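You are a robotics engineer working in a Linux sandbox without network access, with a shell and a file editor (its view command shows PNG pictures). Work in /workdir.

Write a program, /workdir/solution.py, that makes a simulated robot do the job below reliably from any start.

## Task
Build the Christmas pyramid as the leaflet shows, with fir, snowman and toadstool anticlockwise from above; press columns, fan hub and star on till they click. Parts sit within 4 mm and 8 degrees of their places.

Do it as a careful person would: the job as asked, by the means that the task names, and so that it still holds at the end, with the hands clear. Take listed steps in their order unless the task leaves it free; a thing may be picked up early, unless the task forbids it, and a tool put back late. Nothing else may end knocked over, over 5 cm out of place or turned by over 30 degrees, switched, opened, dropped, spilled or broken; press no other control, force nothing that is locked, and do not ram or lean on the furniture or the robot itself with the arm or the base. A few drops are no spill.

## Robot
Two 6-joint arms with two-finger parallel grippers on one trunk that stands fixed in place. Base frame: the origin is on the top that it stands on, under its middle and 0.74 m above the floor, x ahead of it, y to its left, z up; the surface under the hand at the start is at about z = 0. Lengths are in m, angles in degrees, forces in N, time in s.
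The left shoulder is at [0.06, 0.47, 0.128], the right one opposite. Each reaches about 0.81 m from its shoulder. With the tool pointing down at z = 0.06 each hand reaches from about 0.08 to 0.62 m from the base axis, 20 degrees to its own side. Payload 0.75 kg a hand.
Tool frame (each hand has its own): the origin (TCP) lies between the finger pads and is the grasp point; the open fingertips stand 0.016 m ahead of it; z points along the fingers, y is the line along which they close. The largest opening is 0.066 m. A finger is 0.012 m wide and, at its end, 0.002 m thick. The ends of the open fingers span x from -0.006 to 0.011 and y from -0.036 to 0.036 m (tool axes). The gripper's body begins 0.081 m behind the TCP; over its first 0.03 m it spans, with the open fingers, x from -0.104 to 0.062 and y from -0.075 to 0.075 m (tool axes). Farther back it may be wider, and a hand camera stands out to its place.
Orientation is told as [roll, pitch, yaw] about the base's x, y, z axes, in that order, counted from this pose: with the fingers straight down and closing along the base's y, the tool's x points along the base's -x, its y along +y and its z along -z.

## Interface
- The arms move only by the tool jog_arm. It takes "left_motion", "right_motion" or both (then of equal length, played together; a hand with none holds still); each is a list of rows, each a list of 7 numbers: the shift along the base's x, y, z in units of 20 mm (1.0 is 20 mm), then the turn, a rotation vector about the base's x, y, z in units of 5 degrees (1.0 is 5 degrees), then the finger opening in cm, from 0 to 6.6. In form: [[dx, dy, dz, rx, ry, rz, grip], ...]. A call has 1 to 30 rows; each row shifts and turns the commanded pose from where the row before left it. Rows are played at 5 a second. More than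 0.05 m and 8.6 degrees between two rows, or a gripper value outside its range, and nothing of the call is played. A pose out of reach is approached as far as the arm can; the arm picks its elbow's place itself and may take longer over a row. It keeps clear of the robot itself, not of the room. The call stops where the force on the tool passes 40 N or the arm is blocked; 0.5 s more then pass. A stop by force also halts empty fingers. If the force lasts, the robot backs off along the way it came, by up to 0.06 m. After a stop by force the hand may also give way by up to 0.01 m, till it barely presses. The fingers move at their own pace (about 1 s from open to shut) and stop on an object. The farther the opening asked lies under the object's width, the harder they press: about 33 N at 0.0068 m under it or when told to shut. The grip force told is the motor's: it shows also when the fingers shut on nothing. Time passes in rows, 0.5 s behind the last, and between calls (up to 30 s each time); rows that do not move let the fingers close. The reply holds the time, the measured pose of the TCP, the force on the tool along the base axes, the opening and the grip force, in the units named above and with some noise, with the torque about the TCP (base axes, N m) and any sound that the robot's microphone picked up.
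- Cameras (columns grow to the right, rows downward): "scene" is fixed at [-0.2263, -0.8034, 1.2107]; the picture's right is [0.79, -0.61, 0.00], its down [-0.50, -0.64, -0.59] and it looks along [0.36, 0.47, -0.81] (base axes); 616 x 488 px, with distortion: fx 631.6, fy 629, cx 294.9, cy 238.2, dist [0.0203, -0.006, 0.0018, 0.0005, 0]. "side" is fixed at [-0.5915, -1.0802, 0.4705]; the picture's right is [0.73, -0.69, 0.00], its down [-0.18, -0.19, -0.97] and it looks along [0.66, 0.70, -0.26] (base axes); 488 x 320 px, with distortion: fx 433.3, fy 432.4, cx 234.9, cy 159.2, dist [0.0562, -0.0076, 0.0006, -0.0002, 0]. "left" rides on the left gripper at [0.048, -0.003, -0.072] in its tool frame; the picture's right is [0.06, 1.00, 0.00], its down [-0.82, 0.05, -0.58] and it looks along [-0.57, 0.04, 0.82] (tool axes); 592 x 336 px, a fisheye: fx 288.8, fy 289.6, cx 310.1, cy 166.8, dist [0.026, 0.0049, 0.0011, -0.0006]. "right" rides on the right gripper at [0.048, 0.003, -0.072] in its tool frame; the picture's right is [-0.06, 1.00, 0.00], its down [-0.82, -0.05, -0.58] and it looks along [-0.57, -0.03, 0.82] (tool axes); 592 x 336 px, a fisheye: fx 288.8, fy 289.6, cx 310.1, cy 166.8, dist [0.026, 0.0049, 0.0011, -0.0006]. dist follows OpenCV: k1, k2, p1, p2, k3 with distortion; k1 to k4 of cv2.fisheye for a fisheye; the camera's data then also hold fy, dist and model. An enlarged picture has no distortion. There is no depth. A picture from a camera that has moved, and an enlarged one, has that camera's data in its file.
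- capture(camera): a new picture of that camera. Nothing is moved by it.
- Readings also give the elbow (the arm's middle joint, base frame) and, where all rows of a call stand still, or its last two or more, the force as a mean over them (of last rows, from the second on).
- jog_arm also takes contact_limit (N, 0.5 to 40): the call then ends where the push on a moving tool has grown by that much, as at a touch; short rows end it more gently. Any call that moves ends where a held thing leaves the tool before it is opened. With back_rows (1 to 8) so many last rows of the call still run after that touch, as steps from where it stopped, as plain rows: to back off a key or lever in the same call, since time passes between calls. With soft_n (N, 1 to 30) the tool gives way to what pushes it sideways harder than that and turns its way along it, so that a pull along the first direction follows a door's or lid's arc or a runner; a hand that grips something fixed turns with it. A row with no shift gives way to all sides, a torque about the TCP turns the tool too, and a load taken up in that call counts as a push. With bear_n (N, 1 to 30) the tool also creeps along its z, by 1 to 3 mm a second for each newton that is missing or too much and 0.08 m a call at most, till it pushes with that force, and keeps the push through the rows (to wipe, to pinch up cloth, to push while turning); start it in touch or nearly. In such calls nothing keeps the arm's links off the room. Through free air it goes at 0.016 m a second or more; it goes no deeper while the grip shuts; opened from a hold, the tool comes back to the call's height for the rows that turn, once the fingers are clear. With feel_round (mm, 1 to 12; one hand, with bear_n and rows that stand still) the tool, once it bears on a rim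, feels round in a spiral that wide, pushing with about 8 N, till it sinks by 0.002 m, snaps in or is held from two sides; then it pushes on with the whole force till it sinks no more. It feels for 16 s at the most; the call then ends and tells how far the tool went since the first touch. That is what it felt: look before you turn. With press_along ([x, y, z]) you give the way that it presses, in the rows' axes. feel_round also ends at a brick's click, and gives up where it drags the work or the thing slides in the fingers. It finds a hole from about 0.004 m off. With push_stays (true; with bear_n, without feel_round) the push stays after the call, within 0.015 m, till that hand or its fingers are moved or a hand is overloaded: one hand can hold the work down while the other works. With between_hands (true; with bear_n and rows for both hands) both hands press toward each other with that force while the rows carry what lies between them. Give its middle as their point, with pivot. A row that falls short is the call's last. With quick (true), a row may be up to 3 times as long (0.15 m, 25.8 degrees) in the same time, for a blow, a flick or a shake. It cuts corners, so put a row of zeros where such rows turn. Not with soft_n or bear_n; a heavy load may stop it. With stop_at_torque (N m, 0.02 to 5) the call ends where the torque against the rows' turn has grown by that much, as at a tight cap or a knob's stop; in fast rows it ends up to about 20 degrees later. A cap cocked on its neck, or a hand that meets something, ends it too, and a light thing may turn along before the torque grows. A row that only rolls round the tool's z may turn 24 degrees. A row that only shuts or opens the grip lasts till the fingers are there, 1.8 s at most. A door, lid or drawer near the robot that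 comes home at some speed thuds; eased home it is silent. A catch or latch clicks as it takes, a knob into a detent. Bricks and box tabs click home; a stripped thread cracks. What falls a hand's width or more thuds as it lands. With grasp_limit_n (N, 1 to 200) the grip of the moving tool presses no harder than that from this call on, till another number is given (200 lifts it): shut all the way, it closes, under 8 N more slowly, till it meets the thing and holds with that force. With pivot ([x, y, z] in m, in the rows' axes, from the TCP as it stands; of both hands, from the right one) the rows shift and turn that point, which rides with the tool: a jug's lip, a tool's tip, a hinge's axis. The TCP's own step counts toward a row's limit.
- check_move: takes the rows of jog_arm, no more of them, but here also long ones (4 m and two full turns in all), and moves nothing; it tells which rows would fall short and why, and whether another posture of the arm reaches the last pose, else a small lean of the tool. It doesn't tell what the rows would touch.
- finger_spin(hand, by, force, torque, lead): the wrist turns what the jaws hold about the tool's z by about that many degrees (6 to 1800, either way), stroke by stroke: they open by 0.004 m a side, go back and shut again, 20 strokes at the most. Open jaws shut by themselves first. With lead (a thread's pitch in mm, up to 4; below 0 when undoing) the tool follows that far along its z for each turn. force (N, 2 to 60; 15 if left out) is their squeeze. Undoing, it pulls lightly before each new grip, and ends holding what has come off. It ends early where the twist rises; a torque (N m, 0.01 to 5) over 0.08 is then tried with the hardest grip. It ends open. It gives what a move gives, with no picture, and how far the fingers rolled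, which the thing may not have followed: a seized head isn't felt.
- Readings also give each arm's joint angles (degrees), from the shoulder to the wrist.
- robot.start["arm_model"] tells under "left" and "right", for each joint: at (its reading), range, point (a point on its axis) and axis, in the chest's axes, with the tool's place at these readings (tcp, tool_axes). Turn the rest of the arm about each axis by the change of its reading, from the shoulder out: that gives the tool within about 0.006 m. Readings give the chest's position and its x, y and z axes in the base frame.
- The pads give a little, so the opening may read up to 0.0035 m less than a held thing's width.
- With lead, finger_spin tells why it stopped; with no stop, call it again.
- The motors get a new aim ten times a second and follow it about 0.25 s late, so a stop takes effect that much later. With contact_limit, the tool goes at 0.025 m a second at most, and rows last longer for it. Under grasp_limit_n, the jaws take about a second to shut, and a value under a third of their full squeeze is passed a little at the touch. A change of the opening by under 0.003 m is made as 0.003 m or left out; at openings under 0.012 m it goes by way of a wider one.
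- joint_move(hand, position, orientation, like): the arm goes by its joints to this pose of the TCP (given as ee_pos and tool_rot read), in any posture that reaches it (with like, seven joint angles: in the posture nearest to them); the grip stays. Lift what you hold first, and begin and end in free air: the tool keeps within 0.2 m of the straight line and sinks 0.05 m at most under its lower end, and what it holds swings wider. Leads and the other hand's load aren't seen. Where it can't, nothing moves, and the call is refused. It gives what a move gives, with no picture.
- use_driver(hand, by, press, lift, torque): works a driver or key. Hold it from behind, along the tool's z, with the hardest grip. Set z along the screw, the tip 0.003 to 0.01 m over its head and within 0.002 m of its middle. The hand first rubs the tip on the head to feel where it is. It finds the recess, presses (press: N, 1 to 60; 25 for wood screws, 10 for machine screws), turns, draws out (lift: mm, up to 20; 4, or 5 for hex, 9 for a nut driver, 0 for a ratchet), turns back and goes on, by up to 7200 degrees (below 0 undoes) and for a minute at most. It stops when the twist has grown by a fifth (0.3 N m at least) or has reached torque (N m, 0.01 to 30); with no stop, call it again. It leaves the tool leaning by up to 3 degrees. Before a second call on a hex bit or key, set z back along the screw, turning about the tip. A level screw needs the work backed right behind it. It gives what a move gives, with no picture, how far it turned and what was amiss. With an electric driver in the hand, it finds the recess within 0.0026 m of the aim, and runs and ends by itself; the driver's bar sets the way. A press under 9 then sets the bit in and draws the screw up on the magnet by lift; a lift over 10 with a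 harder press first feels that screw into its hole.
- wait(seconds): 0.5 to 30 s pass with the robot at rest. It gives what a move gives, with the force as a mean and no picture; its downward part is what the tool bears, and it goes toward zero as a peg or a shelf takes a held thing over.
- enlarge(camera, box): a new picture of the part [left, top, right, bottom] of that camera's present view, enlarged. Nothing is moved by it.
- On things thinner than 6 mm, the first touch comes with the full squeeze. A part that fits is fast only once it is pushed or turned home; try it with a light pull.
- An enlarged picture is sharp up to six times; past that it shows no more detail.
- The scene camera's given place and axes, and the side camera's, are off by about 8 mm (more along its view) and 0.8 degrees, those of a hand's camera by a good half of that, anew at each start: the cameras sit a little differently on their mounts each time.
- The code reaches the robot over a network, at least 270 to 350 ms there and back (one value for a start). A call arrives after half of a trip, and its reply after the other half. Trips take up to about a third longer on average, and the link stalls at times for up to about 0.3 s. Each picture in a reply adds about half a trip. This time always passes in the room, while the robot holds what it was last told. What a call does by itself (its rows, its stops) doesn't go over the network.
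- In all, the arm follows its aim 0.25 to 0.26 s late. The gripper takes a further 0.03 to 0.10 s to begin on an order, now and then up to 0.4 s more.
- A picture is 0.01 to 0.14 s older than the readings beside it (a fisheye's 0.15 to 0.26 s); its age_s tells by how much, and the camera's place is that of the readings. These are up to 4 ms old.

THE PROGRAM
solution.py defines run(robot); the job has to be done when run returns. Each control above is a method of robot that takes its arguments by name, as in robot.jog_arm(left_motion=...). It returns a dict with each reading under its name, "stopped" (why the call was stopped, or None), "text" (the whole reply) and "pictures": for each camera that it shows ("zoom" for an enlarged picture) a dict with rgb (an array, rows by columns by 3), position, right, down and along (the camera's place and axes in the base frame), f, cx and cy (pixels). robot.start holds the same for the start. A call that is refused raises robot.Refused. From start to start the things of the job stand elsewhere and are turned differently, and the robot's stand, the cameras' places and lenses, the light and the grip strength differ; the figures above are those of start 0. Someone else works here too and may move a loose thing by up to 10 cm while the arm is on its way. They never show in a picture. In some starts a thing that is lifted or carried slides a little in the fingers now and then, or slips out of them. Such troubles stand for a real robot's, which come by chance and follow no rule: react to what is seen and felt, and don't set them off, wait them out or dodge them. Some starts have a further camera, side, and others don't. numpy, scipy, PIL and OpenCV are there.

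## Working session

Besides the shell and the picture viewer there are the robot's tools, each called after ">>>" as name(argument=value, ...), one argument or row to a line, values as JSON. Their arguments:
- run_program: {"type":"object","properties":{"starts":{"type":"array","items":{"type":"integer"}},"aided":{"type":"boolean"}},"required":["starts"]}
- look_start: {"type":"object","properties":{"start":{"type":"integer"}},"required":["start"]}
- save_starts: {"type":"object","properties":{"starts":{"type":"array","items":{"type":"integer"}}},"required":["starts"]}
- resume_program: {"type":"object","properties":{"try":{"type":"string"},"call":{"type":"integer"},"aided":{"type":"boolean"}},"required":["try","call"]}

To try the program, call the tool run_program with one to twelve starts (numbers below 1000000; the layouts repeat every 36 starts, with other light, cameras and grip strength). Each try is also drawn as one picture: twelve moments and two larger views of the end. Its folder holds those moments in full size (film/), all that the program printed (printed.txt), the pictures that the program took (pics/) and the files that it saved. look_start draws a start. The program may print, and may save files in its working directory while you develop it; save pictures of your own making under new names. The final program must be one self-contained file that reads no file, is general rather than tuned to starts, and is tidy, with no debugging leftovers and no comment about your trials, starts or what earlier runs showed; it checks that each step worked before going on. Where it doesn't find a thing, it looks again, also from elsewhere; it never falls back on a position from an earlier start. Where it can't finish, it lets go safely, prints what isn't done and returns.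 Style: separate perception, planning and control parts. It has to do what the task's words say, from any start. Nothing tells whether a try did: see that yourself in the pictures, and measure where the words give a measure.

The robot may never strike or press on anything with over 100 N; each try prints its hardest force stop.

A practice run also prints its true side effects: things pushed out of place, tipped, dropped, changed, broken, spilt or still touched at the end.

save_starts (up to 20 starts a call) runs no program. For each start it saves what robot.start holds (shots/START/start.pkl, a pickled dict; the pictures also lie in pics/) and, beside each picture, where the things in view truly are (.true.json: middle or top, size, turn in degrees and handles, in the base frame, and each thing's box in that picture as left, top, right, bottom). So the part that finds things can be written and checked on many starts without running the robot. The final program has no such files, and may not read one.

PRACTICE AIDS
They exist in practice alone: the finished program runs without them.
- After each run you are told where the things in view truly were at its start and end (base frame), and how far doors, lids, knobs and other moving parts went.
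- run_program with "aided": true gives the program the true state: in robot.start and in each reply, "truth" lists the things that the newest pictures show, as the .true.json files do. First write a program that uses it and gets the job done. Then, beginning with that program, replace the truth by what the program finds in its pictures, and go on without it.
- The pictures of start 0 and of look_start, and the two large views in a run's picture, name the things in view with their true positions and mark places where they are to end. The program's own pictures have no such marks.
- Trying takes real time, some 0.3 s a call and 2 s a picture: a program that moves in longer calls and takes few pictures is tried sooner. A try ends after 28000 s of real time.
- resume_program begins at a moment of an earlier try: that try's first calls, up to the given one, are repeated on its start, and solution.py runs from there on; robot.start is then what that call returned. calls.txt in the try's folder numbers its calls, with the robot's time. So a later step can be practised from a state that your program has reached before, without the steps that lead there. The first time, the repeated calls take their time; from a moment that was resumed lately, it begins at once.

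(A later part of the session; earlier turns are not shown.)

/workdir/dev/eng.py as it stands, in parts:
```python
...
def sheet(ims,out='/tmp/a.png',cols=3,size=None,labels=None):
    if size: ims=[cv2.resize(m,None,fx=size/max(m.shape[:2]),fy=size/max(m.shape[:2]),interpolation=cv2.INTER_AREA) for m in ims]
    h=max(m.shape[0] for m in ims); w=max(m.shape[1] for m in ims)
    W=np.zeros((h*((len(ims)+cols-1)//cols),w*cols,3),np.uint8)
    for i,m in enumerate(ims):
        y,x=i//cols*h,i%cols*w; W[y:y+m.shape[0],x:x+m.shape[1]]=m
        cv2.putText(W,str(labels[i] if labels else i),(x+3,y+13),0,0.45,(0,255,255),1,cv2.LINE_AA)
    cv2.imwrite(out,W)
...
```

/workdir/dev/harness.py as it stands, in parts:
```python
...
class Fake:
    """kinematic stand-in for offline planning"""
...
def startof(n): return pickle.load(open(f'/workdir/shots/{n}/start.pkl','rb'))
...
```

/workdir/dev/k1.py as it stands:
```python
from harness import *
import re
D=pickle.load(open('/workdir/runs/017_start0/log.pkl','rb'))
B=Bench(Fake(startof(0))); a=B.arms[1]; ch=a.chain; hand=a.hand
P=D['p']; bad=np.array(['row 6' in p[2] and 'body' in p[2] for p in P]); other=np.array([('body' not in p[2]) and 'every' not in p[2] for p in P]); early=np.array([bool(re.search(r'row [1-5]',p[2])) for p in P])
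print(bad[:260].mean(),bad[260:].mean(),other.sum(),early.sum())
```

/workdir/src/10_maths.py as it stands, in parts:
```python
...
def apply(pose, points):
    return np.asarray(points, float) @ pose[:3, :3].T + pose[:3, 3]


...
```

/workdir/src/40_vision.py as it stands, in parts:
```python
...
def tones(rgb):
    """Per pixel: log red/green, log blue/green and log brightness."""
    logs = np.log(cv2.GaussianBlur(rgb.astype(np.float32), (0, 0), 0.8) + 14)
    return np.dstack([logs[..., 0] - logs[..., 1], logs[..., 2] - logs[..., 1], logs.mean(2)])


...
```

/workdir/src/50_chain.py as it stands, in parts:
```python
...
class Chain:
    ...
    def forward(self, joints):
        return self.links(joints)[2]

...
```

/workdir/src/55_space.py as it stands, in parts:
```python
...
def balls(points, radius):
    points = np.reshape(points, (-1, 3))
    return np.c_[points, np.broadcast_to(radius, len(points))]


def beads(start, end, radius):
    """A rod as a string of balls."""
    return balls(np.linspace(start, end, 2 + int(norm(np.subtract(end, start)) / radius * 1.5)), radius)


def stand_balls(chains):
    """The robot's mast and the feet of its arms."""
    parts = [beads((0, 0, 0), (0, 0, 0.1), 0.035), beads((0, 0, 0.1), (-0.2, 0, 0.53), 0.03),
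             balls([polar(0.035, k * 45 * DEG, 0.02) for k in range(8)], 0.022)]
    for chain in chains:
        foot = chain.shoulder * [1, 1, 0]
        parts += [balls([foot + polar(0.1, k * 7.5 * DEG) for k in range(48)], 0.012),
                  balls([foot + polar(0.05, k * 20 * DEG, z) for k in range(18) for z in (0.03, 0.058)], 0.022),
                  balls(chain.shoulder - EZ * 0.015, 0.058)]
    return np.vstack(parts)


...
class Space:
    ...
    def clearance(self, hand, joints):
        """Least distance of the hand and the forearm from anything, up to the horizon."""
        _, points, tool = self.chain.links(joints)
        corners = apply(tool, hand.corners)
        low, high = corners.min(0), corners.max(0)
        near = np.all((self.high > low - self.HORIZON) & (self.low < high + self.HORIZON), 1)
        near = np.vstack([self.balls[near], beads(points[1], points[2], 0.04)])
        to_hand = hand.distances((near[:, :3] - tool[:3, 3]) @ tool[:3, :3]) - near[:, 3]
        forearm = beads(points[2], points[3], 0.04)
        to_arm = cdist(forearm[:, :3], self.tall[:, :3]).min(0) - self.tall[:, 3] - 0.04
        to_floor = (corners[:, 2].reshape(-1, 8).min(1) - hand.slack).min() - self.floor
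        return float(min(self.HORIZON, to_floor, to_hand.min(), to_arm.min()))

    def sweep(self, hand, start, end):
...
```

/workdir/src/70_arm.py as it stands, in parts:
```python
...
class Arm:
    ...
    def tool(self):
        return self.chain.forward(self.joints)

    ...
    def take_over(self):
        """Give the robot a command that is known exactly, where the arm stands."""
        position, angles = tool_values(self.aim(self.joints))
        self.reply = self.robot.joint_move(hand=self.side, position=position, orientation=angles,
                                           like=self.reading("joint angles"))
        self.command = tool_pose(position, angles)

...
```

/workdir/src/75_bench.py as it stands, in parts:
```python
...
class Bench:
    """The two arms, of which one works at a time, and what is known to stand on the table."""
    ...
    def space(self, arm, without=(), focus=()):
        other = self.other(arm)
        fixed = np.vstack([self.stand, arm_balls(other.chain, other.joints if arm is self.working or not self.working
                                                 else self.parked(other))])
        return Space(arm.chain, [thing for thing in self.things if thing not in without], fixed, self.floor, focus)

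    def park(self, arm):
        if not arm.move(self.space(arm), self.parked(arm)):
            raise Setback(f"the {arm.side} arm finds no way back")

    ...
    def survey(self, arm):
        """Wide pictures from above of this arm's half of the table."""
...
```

```bash
cd /workdir; python - <<'E'
s=open('src/55_space.py').read()
s=s.replace('''        return float(min(self.HORIZON, to_floor, to_hand.min(), to_arm.min()))
''','''        limb = np.vstack([forearm[:-1, :3], apply(tool, EZ * -0.12)])
        to_trunk = np.hypot(limb[:, 0] + 0.055, np.maximum(np.abs(limb[:, 1]) - 0.2, 0)).min() - 0.155
        return float(min(self.HORIZON, to_floor, to_hand.min(), to_arm.min(), to_trunk))
''').replace('"""Least distance of the hand and the forearm from anything, up to the horizon."""','"""Least distance of hand and forearm from anything, the room kept for the trunk included."""')
s=s.replace("        near = np.vstack([self.balls[near], beads(points[1], points[2], 0.04)])","        near = np.vstack([self.balls[near], beads(points[1], points[2], 0.052)])")
s=s.replace("balls(chain.shoulder - EZ * 0.015, 0.058)]","balls(chain.shoulder - EZ * 0.025, 0.078)]")
open('src/55_space.py','w').write(s)
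E
cd dev; timeout 200 python - <<'E'
from k1 import *
B.floor=0; sp=B.space(a); sel=[i for i,p in enumerate(P) if bad[i] or 'every' in p[2]]
c=np.array([sp.clearance(hand,P[i][0]) for i in sel])*1e3; y=bad[sel]; print(np.sort(c[y])[-14:],(c[~y]>3).mean())
print([(sel[i],ch.forward(P[sel[i]][0])[:3,3]) for i in np.argsort(-c*y)[:5]])
for n in (0,3):
    rb=Fake(startof(n)); B=Bench(rb)
    def shoot(self,p,size):
        C=self.tool@self.calibration.mount; print(self.side,p,'eye',C[:3,3],'q',(self.joints/DEG).round(),rb.rows); return 1
    Arm.shoot=shoot
    for a in B.arms: a.take_over(); B.park(a)
    B.survey(a); break
E
cd ..; cp runs/015_start0/solution.py solution.py; sed -i 's/Rec(robot,900)/Rec(robot,420)/' solution.py
```

```text
0.27307692307692305 0.20625 0 54
[ 9.64  11.144 12.19  12.452 12.661 13.294 13.314 15.122 15.124 15.36  15.405 16.777 16.927 17.032] 0.8129770992366412
[(240, array([ 0.196, -0.133,  0.265])), (401, array([ 0.117, -0.37 ,  0.066])), (211, array([ 0.147, -0.001,  0.227])), (94, array([ 0.172, -0.159,  0.166])), (95, array([ 0.083, -0.065,  0.063]))]
right [ 0.2 -0.5  0. ] eye [ 0.21  -0.407  0.402] q [ -6. -37. 105.  15. 112.  90.] 36
right [ 0.5  -0.48  0.  ] eye [ 0.495 -0.492  0.42 ] q [-12.   0.  74.  18.  83. 140.] 50
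right [ 0.5  -0.26  0.  ] eye [ 0.501 -0.273  0.422] q [ 16.  11.  59.  19.  87. 138.] 61
right [ 0.42 -0.05  0.  ] eye [ 0.422 -0.066  0.425] q [ 46.  22.  42.   7.  86. 167.] 72
right [ 0.14 -0.08  0.  ] eye [ 0.151 -0.084  0.419] q [ 65.  -5.  80.  23.  87. 127.] 85
right [ 0.14 -0.3   0.  ] eye [ 0.102 -0.216  0.404] q [ 67. -27.  99.  11.  99. 129.] 94
right [ 0.32 -0.3   0.  ] eye [ 0.328 -0.209  0.408] q [ 35.  -5.  78.  12.  97. 127.] 105
```

>>> run_program(
  starts=[0,1,2,3,4,5],
  aided=true,
)

```text
start 0: the program ran to its end; ended at 158 s after 73 calls; force stops 0; side effects: none; picture: runs/018_start0/film.png
truly, at the start (base frame, m): round pyramid base middle [0.318, -0.042, 0.023], turned -90.0 degrees; spindle turntable middle [0.136, -0.144, 0.068], turned -100.0 degrees; little fir middle [0.082, -0.054, 0.028], turned 179.0 degrees; little snowman middle [0.164, -0.294, 0.026], turned -10.0 degrees; little toadstool middle [0.2, -0.526, 0.021], turned 90.0 degrees; thin taper middle [0.377, -0.455, 0.04], turned -94.0 degrees; thin taper middle [0.432, -0.459, 0.04], turned -94.0 degrees; thin taper middle [0.487, -0.462, 0.04], turned -94.0 degrees; three-armed yoke middle [0.374, -0.258, 0.006], turned -94.0 degrees; fan vane middle [0.237, 0.387, 0.008], turned -71.0 degrees; fan vane middle [0.427, 0.34, 0.03], turned 0.0 degrees; fan vane middle [0.123, 0.239, 0.008], turned 178.0 degrees; fan vane middle [0.429, 0.236, 0.008], turned 69.0 degrees; fan vane middle [0.267, 0.268, 0.008], turned 153.0 degrees; fan vane middle [0.464, 0.425, 0.008], turned 10.0 degrees; turned column middle [0.38, -0.399, 0.078], turned -94.0 degrees
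truly, at the end (base frame, m): round pyramid base middle [0.318, -0.042, 0.023], turned -90.0 degrees; spindle turntable middle [0.136, -0.144, 0.068], turned -100.0 degrees; little fir middle [0.082, -0.054, 0.028], turned 179.0 degrees; little snowman middle [0.164, -0.294, 0.026], turned -10.0 degrees; little toadstool middle [0.2, -0.526, 0.021], turned 90.0 degrees; thin taper middle [0.377, -0.455, 0.04], turned -94.0 degrees; thin taper middle [0.432, -0.459, 0.04], turned -94.0 degrees; thin taper middle [0.487, -0.462, 0.04], turned -94.0 degrees; three-armed yoke middle [0.374, -0.258, 0.006], turned -94.0 degrees; fan vane middle [0.237, 0.387, 0.008], turned -71.0 degrees; fan vane middle [0.427, 0.34, 0.03], turned 0.0 degrees; fan vane middle [0.123, 0.239, 0.008], turned 178.0 degrees; fan vane middle [0.429, 0.236, 0.008], turned 69.0 degrees; fan vane middle [0.267, 0.268, 0.008], turned 153.0 degrees; fan vane middle [0.464, 0.425, 0.008], turned 10.0 degrees; turned column middle [0.38, -0.399, 0.078], turned -94.0 degrees
left [-0.  -0.1 -0.6 -0.7 -0.2  1.5  4.   3.7 -1.9  0.8 -0.3 -0.   1.7 -3.   0.   0.  -0.   0.5] 
 [ 0.  -0.  -0.5 -0.8 -0.1  2.   4.3  3.3 -4.3  0.6 -0.2  0.   0.  -1.8  0.1  0.1 -0.  -0.1] 
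 q [0.81 0.77 0.9  0.86 0.88 0.85 0.84 0.84 0.85] [1.1 1.3 0.8 1.  1.1 0.5 0.3 0.4 0.7]
right [-0.3 -0.3  0.2  3.8 -0.1 -4.5  1.3  0.1  2.5 -0.  -0.1 -0.1 -8.8  6.2 -0.   0.   0.   1.4] 
 [-0.2 -0.2  0.2  3.8 -0.1 -4.2  2.1 -0.1  1.7 -0.2 -0.2 -0.1 -8.9  5.5 -0.1  0.   0.   1. ] 
 q [0.72 0.86 0.84 0.92 0.6  0.6  0.61 0.62 0.6 ] [0.6 0.6 0.6 1.4 0.5 0.6 0.6 0.4 0.6]
move err mm [0.859 0.932 0.819] 157.8 124.65139508247375 10.187404077

start 1: the program ran to its end; ended at 193 s after 95 calls; force stops 0; side effects: none; picture: runs/018_start1/film.png
truly, at the start (base frame, m): round pyramid base middle [0.294, 0.073, 0.023], turned -96.0 degrees; spindle turntable middle [0.239, -0.14, 0.068], turned 139.0 degrees; little fir middle [0.199, -0.469, 0.028], turned -121.0 degrees; little snowman middle [0.11, -0.195, 0.026], turned 14.0 degrees; little toadstool middle [0.413, -0.432, 0.021], turned 133.0 degrees; thin taper middle [0.36, -0.343, 0.04], turned -90.0 degrees; thin taper middle [0.415, -0.343, 0.04], turned -90.0 degrees; thin taper middle [0.47, -0.343, 0.04], turned -90.0 degrees; three-armed yoke middle [0.439, -0.16, 0.006], turned -92.0 degrees; fan vane middle [0.32, 0.504, 0.008], turned -97.0 degrees; fan vane middle [0.524, 0.356, 0.008], turned -3.0 degrees; fan vane middle [0.219, 0.431, 0.008], turned -86.0 degrees; fan vane middle [0.461, 0.198, 0.008], turned -118.0 degrees; fan vane middle [0.318, 0.365, 0.008], turned 124.0 degrees; fan vane middle [0.484, 0.519, 0.008], turned -133.0 degrees; turned column middle [0.36, -0.287, 0.078], turned -90.0 degrees
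truly, at the end (base frame, m): round pyramid base middle [0.294, 0.073, 0.023], turned -96.0 degrees; spindle turntable middle [0.239, -0.14, 0.068], turned 139.0 degrees; little fir middle [0.199, -0.469, 0.028], turned -121.0 degrees; little snowman middle [0.11, -0.195, 0.026], turned 14.0 degrees; little toadstool middle [0.413, -0.432, 0.021], turned 133.0 degrees; thin taper middle [0.36, -0.343, 0.04], turned -90.0 degrees; thin taper middle [0.415, -0.343, 0.04], turned -90.0 degrees; thin taper middle [0.47, -0.343, 0.04], turned -90.0 degrees; three-armed yoke middle [0.439, -0.16, 0.006], turned -92.0 degrees; fan vane middle [0.32, 0.504, 0.008], turned -97.0 degrees; fan vane middle [0.524, 0.356, 0.008], turned -3.0 degrees; fan vane middle [0.219, 0.431, 0.008], turned -86.0 degrees; fan vane middle [0.461, 0.198, 0.008], turned -118.0 degrees; fan vane middle [0.318, 0.365, 0.008], turned 124.0 degrees; fan vane middle [0.484, 0.519, 0.008], turned -133.0 degrees; turned column middle [0.36, -0.287, 0.078], turned -90.0 degrees
left [-0.1  0.3  0.   2.1 -0.   1.7  1.6  2.1  2.9 -0.1 -0.2  0.   4.   4.5 -0.  -0.   0.  -0.6] 
 [-0.1  0.4 -0.1  2.1  0.   1.4  0.8  2.   2.6  0.  -0.1  0.   4.3  4.  -0.2 -0.   0.  -0.2] 
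 q [0.52 0.74 0.86 0.82 0.86 0.87 0.88 0.86 0.87] [0.7 1.  1.3 1.  0.3 0.3 0.5 0.2 0.4]
right [0. 0. 0. 0. 0. 0. 0. 0. 0. 0. 0. 0. 0. 0. 0. 0. 0. 0.] 
 [-0.1 -0.1  0.   0.   1.6 -0.6  4.9 -1.  -1.2 -0.2  0.4 -0.  -3.9 -1.4 -0.  -0.  -0.  -0.5] 
 q [0.45 0.44 0.41 0.45 0.43 0.44 0.43 0.48 0.49 0.48 0.5  0.48 0.49 0.5  0.49 0.49 0.49 0.49 0.5  0.77] [0.7 0.3 0.5]
move err mm [0.894 0.89  1.346] 193.2 150.73269867897034 14.619799537

start 2: the program ran to its end; ended at 172 s after 74 calls; force stops 0; side effects: none; picture: runs/018_start2/film.png
truly, at the start (base frame, m): round pyramid base middle [0.381, 0.027, 0.023], turned -178.0 degrees; spindle turntable middle [0.178, -0.075, 0.068], turned -64.0 degrees; little fir middle [0.118, -0.332, 0.028], turned -66.0 degrees; little snowman middle [0.233, -0.227, 0.026], turned -152.0 degrees; little toadstool middle [0.344, -0.185, 0.021], turned 4.0 degrees; thin taper middle [0.434, -0.387, 0.04], turned -97.0 degrees; thin taper middle [0.489, -0.393, 0.04], turned -97.0 degrees; thin taper middle [0.544, -0.4, 0.04], turned -97.0 degrees; three-armed yoke middle [0.518, -0.206, 0.006], turned -85.0 degrees; fan vane middle [0.399, 0.495, 0.008], turned 7.0 degrees; fan vane middle [0.506, 0.418, 0.008], turned 96.0 degrees; fan vane middle [0.353, 0.32, 0.03], turned 180.0 degrees; fan vane middle [0.207, 0.25, 0.008], turned 90.0 degrees; fan vane middle [0.266, 0.43, 0.008], turned -27.0 degrees; fan vane middle [0.434, 0.194, 0.008], turned -14.0 degrees; turned column middle [0.441, -0.331, 0.078], turned -97.0 degrees
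truly, at the end (base frame, m): round pyramid base middle [0.381, 0.027, 0.023], turned -178.0 degrees; spindle turntable middle [0.178, -0.075, 0.068], turned -64.0 degrees; little fir middle [0.118, -0.332, 0.028], turned -66.0 degrees; little snowman middle [0.233, -0.227, 0.026], turned -152.0 degrees; little toadstool middle [0.344, -0.185, 0.021], turned 4.0 degrees; thin taper middle [0.434, -0.387, 0.04], turned -97.0 degrees; thin taper middle [0.489, -0.393, 0.04], turned -97.0 degrees; thin taper middle [0.544, -0.4, 0.04], turned -97.0 degrees; three-armed yoke middle [0.518, -0.206, 0.006], turned -85.0 degrees; fan vane middle [0.399, 0.495, 0.008], turned 7.0 degrees; fan vane middle [0.506, 0.418, 0.008], turned 96.0 degrees; fan vane middle [0.353, 0.32, 0.03], turned 180.0 degrees; fan vane middle [0.207, 0.25, 0.008], turned 90.0 degrees; fan vane middle [0.266, 0.43, 0.008], turned -27.0 degrees; fan vane middle [0.434, 0.194, 0.008], turned -14.0 degrees; turned column middle [0.441, -0.331, 0.078], turned -97.0 degrees
left [-0.4  0.3 -0.3  4.3 -0.5 -5.1 -5.5  2.8  4.4  0.2  0.1 -0.2 10.2  8.9  0.   0.  -0.   1.7] 
 [-0.4  0.4 -0.2  4.4 -0.5 -4.9 -5.   2.4  1.8  0.1  0.2 -0.2 10.  10.1  0.3  0.1 -0.   1.5] 
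 q [0.81 0.93 0.9  0.91 0.88 0.83 0.84 0.84 0.86] [1.1 0.9 1.6 1.  1.2 0.7 0.9 0.9 1.3]
right [ 0.1  0.   0.2 -2.5  0.3  1.1  5.8 -1.2  0.2  0.1  0.4  0.   2.5 -6.3  0.   0.   0.   0. ] 
 [ 0.2  0.1  0.1 -2.6  0.4  1.2  6.5 -1.  -0.1  0.   0.3  0.   3.  -6.   0.1 -0.   0.  -0.1] 
 q [0.67 0.74 0.69 0.81 0.82 0.82 0.76 0.77 0.75] [0.8 1.3 1.1 0.8 0.7 0.4 0.7 0.5 0.4]
move err mm [0.987 0.816 1.155] 172.3 123.52104783058167 9.926418486

start 3: the program ran to its end; ended at 159 s after 72 calls; force stops 0; side effects: none; picture: runs/018_start3/film.png
truly, at the start (base frame, m): round pyramid base middle [0.346, 0.015, 0.023], turned -89.0 degrees; spindle turntable middle [0.118, -0.126, 0.068], turned -20.0 degrees; little fir middle [0.33, -0.229, 0.028], turned -27.0 degrees; little snowman middle [0.267, -0.147, 0.026], turned -151.0 degrees; little toadstool middle [0.307, -0.365, 0.021], turned 85.0 degrees; thin taper middle [0.383, -0.448, 0.04], turned -75.0 degrees; thin taper middle [0.436, -0.434, 0.04], turned -75.0 degrees; thin taper middle [0.49, -0.42, 0.04], turned -75.0 degrees; three-armed yoke middle [0.448, -0.198, 0.006], turned -86.0 degrees; fan vane middle [0.353, 0.39, 0.03], turned 180.0 degrees; fan vane middle [0.515, 0.356, 0.008], turned 17.0 degrees; fan vane middle [0.449, 0.492, 0.008], turned 11.0 degrees; fan vane middle [0.319, 0.277, 0.008], turned 63.0 degrees; fan vane middle [0.452, 0.224, 0.025], turned 29.0 degrees; fan vane middle [0.254, 0.408, 0.008], turned 52.0 degrees; turned column middle [0.369, -0.394, 0.078], turned -75.0 degrees
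truly, at the end (base frame, m): round pyramid base middle [0.346, 0.015, 0.023], turned -89.0 degrees; spindle turntable middle [0.118, -0.126, 0.068], turned -20.0 degrees; little fir middle [0.33, -0.229, 0.028], turned -27.0 degrees; little snowman middle [0.267, -0.147, 0.026], turned -151.0 degrees; little toadstool middle [0.307, -0.365, 0.021], turned 85.0 degrees; thin taper middle [0.383, -0.448, 0.04], turned -75.0 degrees; thin taper middle [0.436, -0.434, 0.04], turned -75.0 degrees; thin taper middle [0.49, -0.42, 0.04], turned -75.0 degrees; three-armed yoke middle [0.448, -0.198, 0.006], turned -86.0 degrees; fan vane middle [0.353, 0.39, 0.03], turned 180.0 degrees; fan vane middle [0.515, 0.356, 0.008], turned 17.0 degrees; fan vane middle [0.449, 0.492, 0.008], turned 11.0 degrees; fan vane middle [0.319, 0.277, 0.008], turned 63.0 degrees; fan vane middle [0.452, 0.224, 0.025], turned 29.0 degrees; fan vane middle [0.254, 0.408, 0.008], turned 52.0 degrees; turned column middle [0.369, -0.394, 0.078], turned -75.0 degrees
left [-0.1  0.1 -0.4  1.5  0.4 -0.9  2.5  4.2  1.1 -0.1 -0.5 -0.1  3.2  1.7  0.   0.  -0.   0.4] 
 [-0.1  0.  -0.3  1.4  0.4 -0.7  2.7  4.2  0.9 -0.2 -0.5 -0.1  3.1  1.2  0.1  0.  -0.   0.3] 
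 q [0.76 0.89 0.82 0.88 0.87 0.87 0.87 0.88 0.88] [0.9 0.7 1.3 0.5 1.3 0.3 0.8 0.8 0.3]
right [-0.1 -0.2  0.4  2.  -1.1 -5.6 -0.7 -3.6  0.3 -0.   0.7 -0.1 -1.8  3.2 -0.   0.   0.   0.7] 
 [-0.1 -0.2  0.3  1.9 -1.  -5.2 -1.2 -3.9 -0.7 -0.3  0.8 -0.1 -1.3  3.  -0.1 -0.   0.   0.2] 
 q [0.66 0.7  0.72 0.82 0.83 0.83 0.71 0.7  0.71] [0.9 1.4 1.2 0.7 0.7 0.7 1.  1.  0.8]
move err mm [0.713 0.79  0.634] 158.4 121.44308137893677 10.219827786

start 4: the program ran to its end; ended at 166 s after 73 calls; force stops 0; side effects: none; picture: runs/018_start4/film.png
truly, at the start (base frame, m): round pyramid base middle [0.379, 0.016, 0.023], turned -98.0 degrees; spindle turntable middle [0.186, -0.369, 0.068], turned -57.0 degrees; little fir middle [0.538, -0.394, 0.028], turned 97.0 degrees; little snowman middle [0.058, -0.147, 0.026], turned -155.0 degrees; little toadstool middle [0.296, -0.479, 0.021], turned -150.0 degrees; thin taper middle [0.334, -0.384, 0.04], turned -94.0 degrees; thin taper middle [0.389, -0.388, 0.04], turned -94.0 degrees; thin taper middle [0.444, -0.391, 0.04], turned -94.0 degrees; three-armed yoke middle [0.422, -0.207, 0.006], turned -96.0 degrees; fan vane middle [0.424, 0.464, 0.008], turned -161.0 degrees; fan vane middle [0.477, 0.39, 0.03], turned 0.0 degrees; fan vane middle [0.177, 0.352, 0.008], turned 113.0 degrees; fan vane middle [0.384, 0.186, 0.008], turned -19.0 degrees; fan vane middle [0.313, 0.343, 0.008], turned -14.0 degrees; fan vane middle [0.267, 0.425, 0.008], turned -124.0 degrees; turned column middle [0.338, -0.328, 0.078], turned -94.0 degrees
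truly, at the end (base frame, m): round pyramid base middle [0.379, 0.016, 0.023], turned -98.0 degrees; spindle turntable middle [0.186, -0.369, 0.068], turned -57.0 degrees; little fir middle [0.538, -0.394, 0.028], turned 97.0 degrees; little snowman middle [0.058, -0.147, 0.026], turned -155.0 degrees; little toadstool middle [0.296, -0.479, 0.021], turned -150.0 degrees; thin taper middle [0.334, -0.384, 0.04], turned -94.0 degrees; thin taper middle [0.389, -0.388, 0.04], turned -94.0 degrees; thin taper middle [0.444, -0.391, 0.04], turned -94.0 degrees; three-armed yoke middle [0.422, -0.207, 0.006], turned -96.0 degrees; fan vane middle [0.424, 0.464, 0.008], turned -161.0 degrees; fan vane middle [0.477, 0.39, 0.03], turned 0.0 degrees; fan vane middle [0.177, 0.352, 0.008], turned 113.0 degrees; fan vane middle [0.384, 0.186, 0.008], turned -19.0 degrees; fan vane middle [0.313, 0.343, 0.008], turned -14.0 degrees; fan vane middle [0.267, 0.425, 0.008], turned -124.0 degrees; turned column middle [0.338, -0.328, 0.078], turned -94.0 degrees
left [-0.   0.1 -0.1  0.1 -0.2  1.2 -1.8  5.3  1.5 -0.  -0.  -0.   1.2  1.2  0.  -0.   0.  -1.1] 
 [-0.   0.1 -0.1  0.1 -0.1  0.7  0.   6.9  2.   0.4 -0.3 -0.1  1.2  0.7  0.1  0.   0.1 -0.4] 
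 q [0.72 0.79 0.8  0.88 0.87 0.78 0.79 0.79 0.8 ] [0.7 1.3 0.8 0.6 0.8 0.5 0.8 0.6 0.8]
right [ 0.2  0.3 -0.3 -2.4 -0.6  2.4  0.3  0.5  0.7  0.1  0.3  0.1  6.8 -4.1  0.   0.   0.  -0.4] 
 [ 0.2  0.3 -0.3 -2.4 -0.6  2.3  0.9  1.6  0.6  0.3  0.3  0.   7.1 -3.5  0.1  0.   0.  -0.3] 
 q [0.79 0.68 0.61 0.77 0.82 0.81 0.81 0.82 0.73] [0.8 0.9 1.2 0.3 0.7 0.5 0.5 0.4 0.8]
move err mm [0.72  0.789 0.804] 165.8 123.18841052055359 9.825782712

start 5: the program ran to its end; ended at 164 s after 74 calls; force stops 0; side effects: none; picture: runs/018_start5/film.png
truly, at the start (base frame, m): round pyramid base middle [0.378, 0.04, 0.023], turned 176.0 degrees; spindle turntable middle [0.269, -0.217, 0.068], turned 56.0 degrees; little fir middle [0.137, -0.024, 0.028], turned -69.0 degrees; little snowman middle [0.112, -0.317, 0.026], turned -95.0 degrees; little toadstool middle [0.242, -0.392, 0.021], turned 21.0 degrees; thin taper middle [0.479, -0.431, 0.04], turned -60.0 degrees; thin taper middle [0.527, -0.404, 0.04], turned -60.0 degrees; thin taper middle [0.574, -0.376, 0.04], turned -60.0 degrees; three-armed yoke middle [0.426, -0.165, 0.006], turned -86.0 degrees; fan vane middle [0.488, 0.359, 0.008], turned 75.0 degrees; fan vane middle [0.221, 0.423, 0.008], turned 137.0 degrees; fan vane middle [0.373, 0.44, 0.008], turned -133.0 degrees; fan vane middle [0.513, 0.462, 0.008], turned -124.0 degrees; fan vane middle [0.317, 0.234, 0.008], turned 174.0 degrees; fan vane middle [0.467, 0.235, 0.015], turned 108.0 degrees; turned column middle [0.451, -0.383, 0.078], turned -60.0 degrees
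truly, at the end (base frame, m): round pyramid base middle [0.378, 0.04, 0.023], turned 176.0 degrees; spindle turntable middle [0.269, -0.217, 0.068], turned 56.0 degrees; little fir middle [0.137, -0.024, 0.028], turned -69.0 degrees; little snowman middle [0.112, -0.317, 0.026], turned -95.0 degrees; little toadstool middle [0.242, -0.392, 0.021], turned 21.0 degrees; thin taper middle [0.479, -0.431, 0.04], turned -60.0 degrees; thin taper middle [0.527, -0.404, 0.04], turned -60.0 degrees; thin taper middle [0.574, -0.376, 0.04], turned -60.0 degrees; three-armed yoke middle [0.426, -0.165, 0.006], turned -86.0 degrees; fan vane middle [0.488, 0.359, 0.008], turned 75.0 degrees; fan vane middle [0.221, 0.423, 0.008], turned 137.0 degrees; fan vane middle [0.373, 0.44, 0.008], turned -133.0 degrees; fan vane middle [0.513, 0.462, 0.008], turned -124.0 degrees; fan vane middle [0.317, 0.234, 0.008], turned 174.0 degrees; fan vane middle [0.467, 0.235, 0.015], turned 108.0 degrees; turned column middle [0.451, -0.383, 0.078], turned -60.0 degrees
left [ 0.   0.2 -0.3  0.9  2.3  3.4  2.3 -3.8  2.4  0.1 -0.4  0.1 -3.2  0.9 -0.   0.  -0.   0.3] 
 [ 0.   0.2 -0.3  0.9  2.3  3.1  2.8 -4.   1.4  0.2 -0.4  0.1 -3.3  1.   0.1  0.   0.   0.6] 
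 q [0.79 0.92 0.87 0.89 0.91 0.91 0.9  0.89 0.9 ] [0.8 1.  1.3 0.6 0.5 0.6 0.5 0.3 0.6]
right [-0.3 -0.2 -0.2  3.8  1.   0.9  1.6 -1.9 -0.8 -0.1 -0.6  0.  -9.3  8.8 -0.  -0.  -0.   1. ] 
 [-0.4 -0.1 -0.2  3.9  1.   0.9  3.3 -2.5 -1.5 -0.2 -0.7  0.1 -9.4  8.9  0.1 -0.   0.   1. ] 
 q [0.84 0.84 0.72 0.76 0.8  0.8  0.79 0.81 0.81] [1.3 1.  1.3 1.1 0.7 0.7 0.6 0.8 0.6]
move err mm [1.262 1.001 1.167] 163.5 123.72975826263428 10.057510026
```

```bash
cd /workdir/dev; timeout 200 python - <<'E'
from harness import *
ims=[]
for n in (1,4):
    D=pickle.load(open(f'/workdir/runs/018_start{n}/log.pkl','rb'))
    ims+=[cv2.imdecode(d['png'],1)[...,::-1] for d in D['survey']] if n==1 else [cv2.imdecode(d['png'],1)[...,::-1] for d in D['survey'][7:13]]
sheet(ims,cols=5,size=320)
for n in range(6):
    D=pickle.load(open(f'/workdir/runs/018_start{n}/log.pkl','rb'))
    for h in('left','right'):
        o=[]
        for d in D['survey']+D['cal']:
            if d['side']==h:
                t=tones(cv2.imdecode(d['png'],1)).reshape(-1,3)[::7]; m=t[(t[:,1]-t[:,0]>np.percentile(t[:,1]-t[:,0],65))]; o.append(np.median(m,0))
        print(n,h,np.mean(o,0),np.std(o,0))
E
```

```text
0 left [-0.028  0.052  4.918] [0.004 0.003 0.055]
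0 right [-0.058  0.072  5.018] [0.003 0.003 0.08 ]
1 left [-0.038  0.023  5.182] [0.006 0.005 0.048]
1 right [-0.049  0.039  5.267] [0.004 0.003 0.065]
2 left [-0.05   0.048  5.014] [0.004 0.002 0.065]
2 right [-0.007  0.057  5.164] [0.003 0.003 0.043]
3 left [-0.06  -0.005  5.063] [0.006 0.005 0.062]
3 right [-0.045  0.019  5.092] [0.003 0.003 0.06 ]
4 left [-0.044  0.051  5.155] [0.004 0.004 0.061]
4 right [-0.047  0.042  5.172] [0.003 0.003 0.056]
5 left [-0.102  0.071  5.023] [0.005 0.004 0.057]
5 right [-0.053  0.033  5.075] [0.003 0.002 0.047]
```

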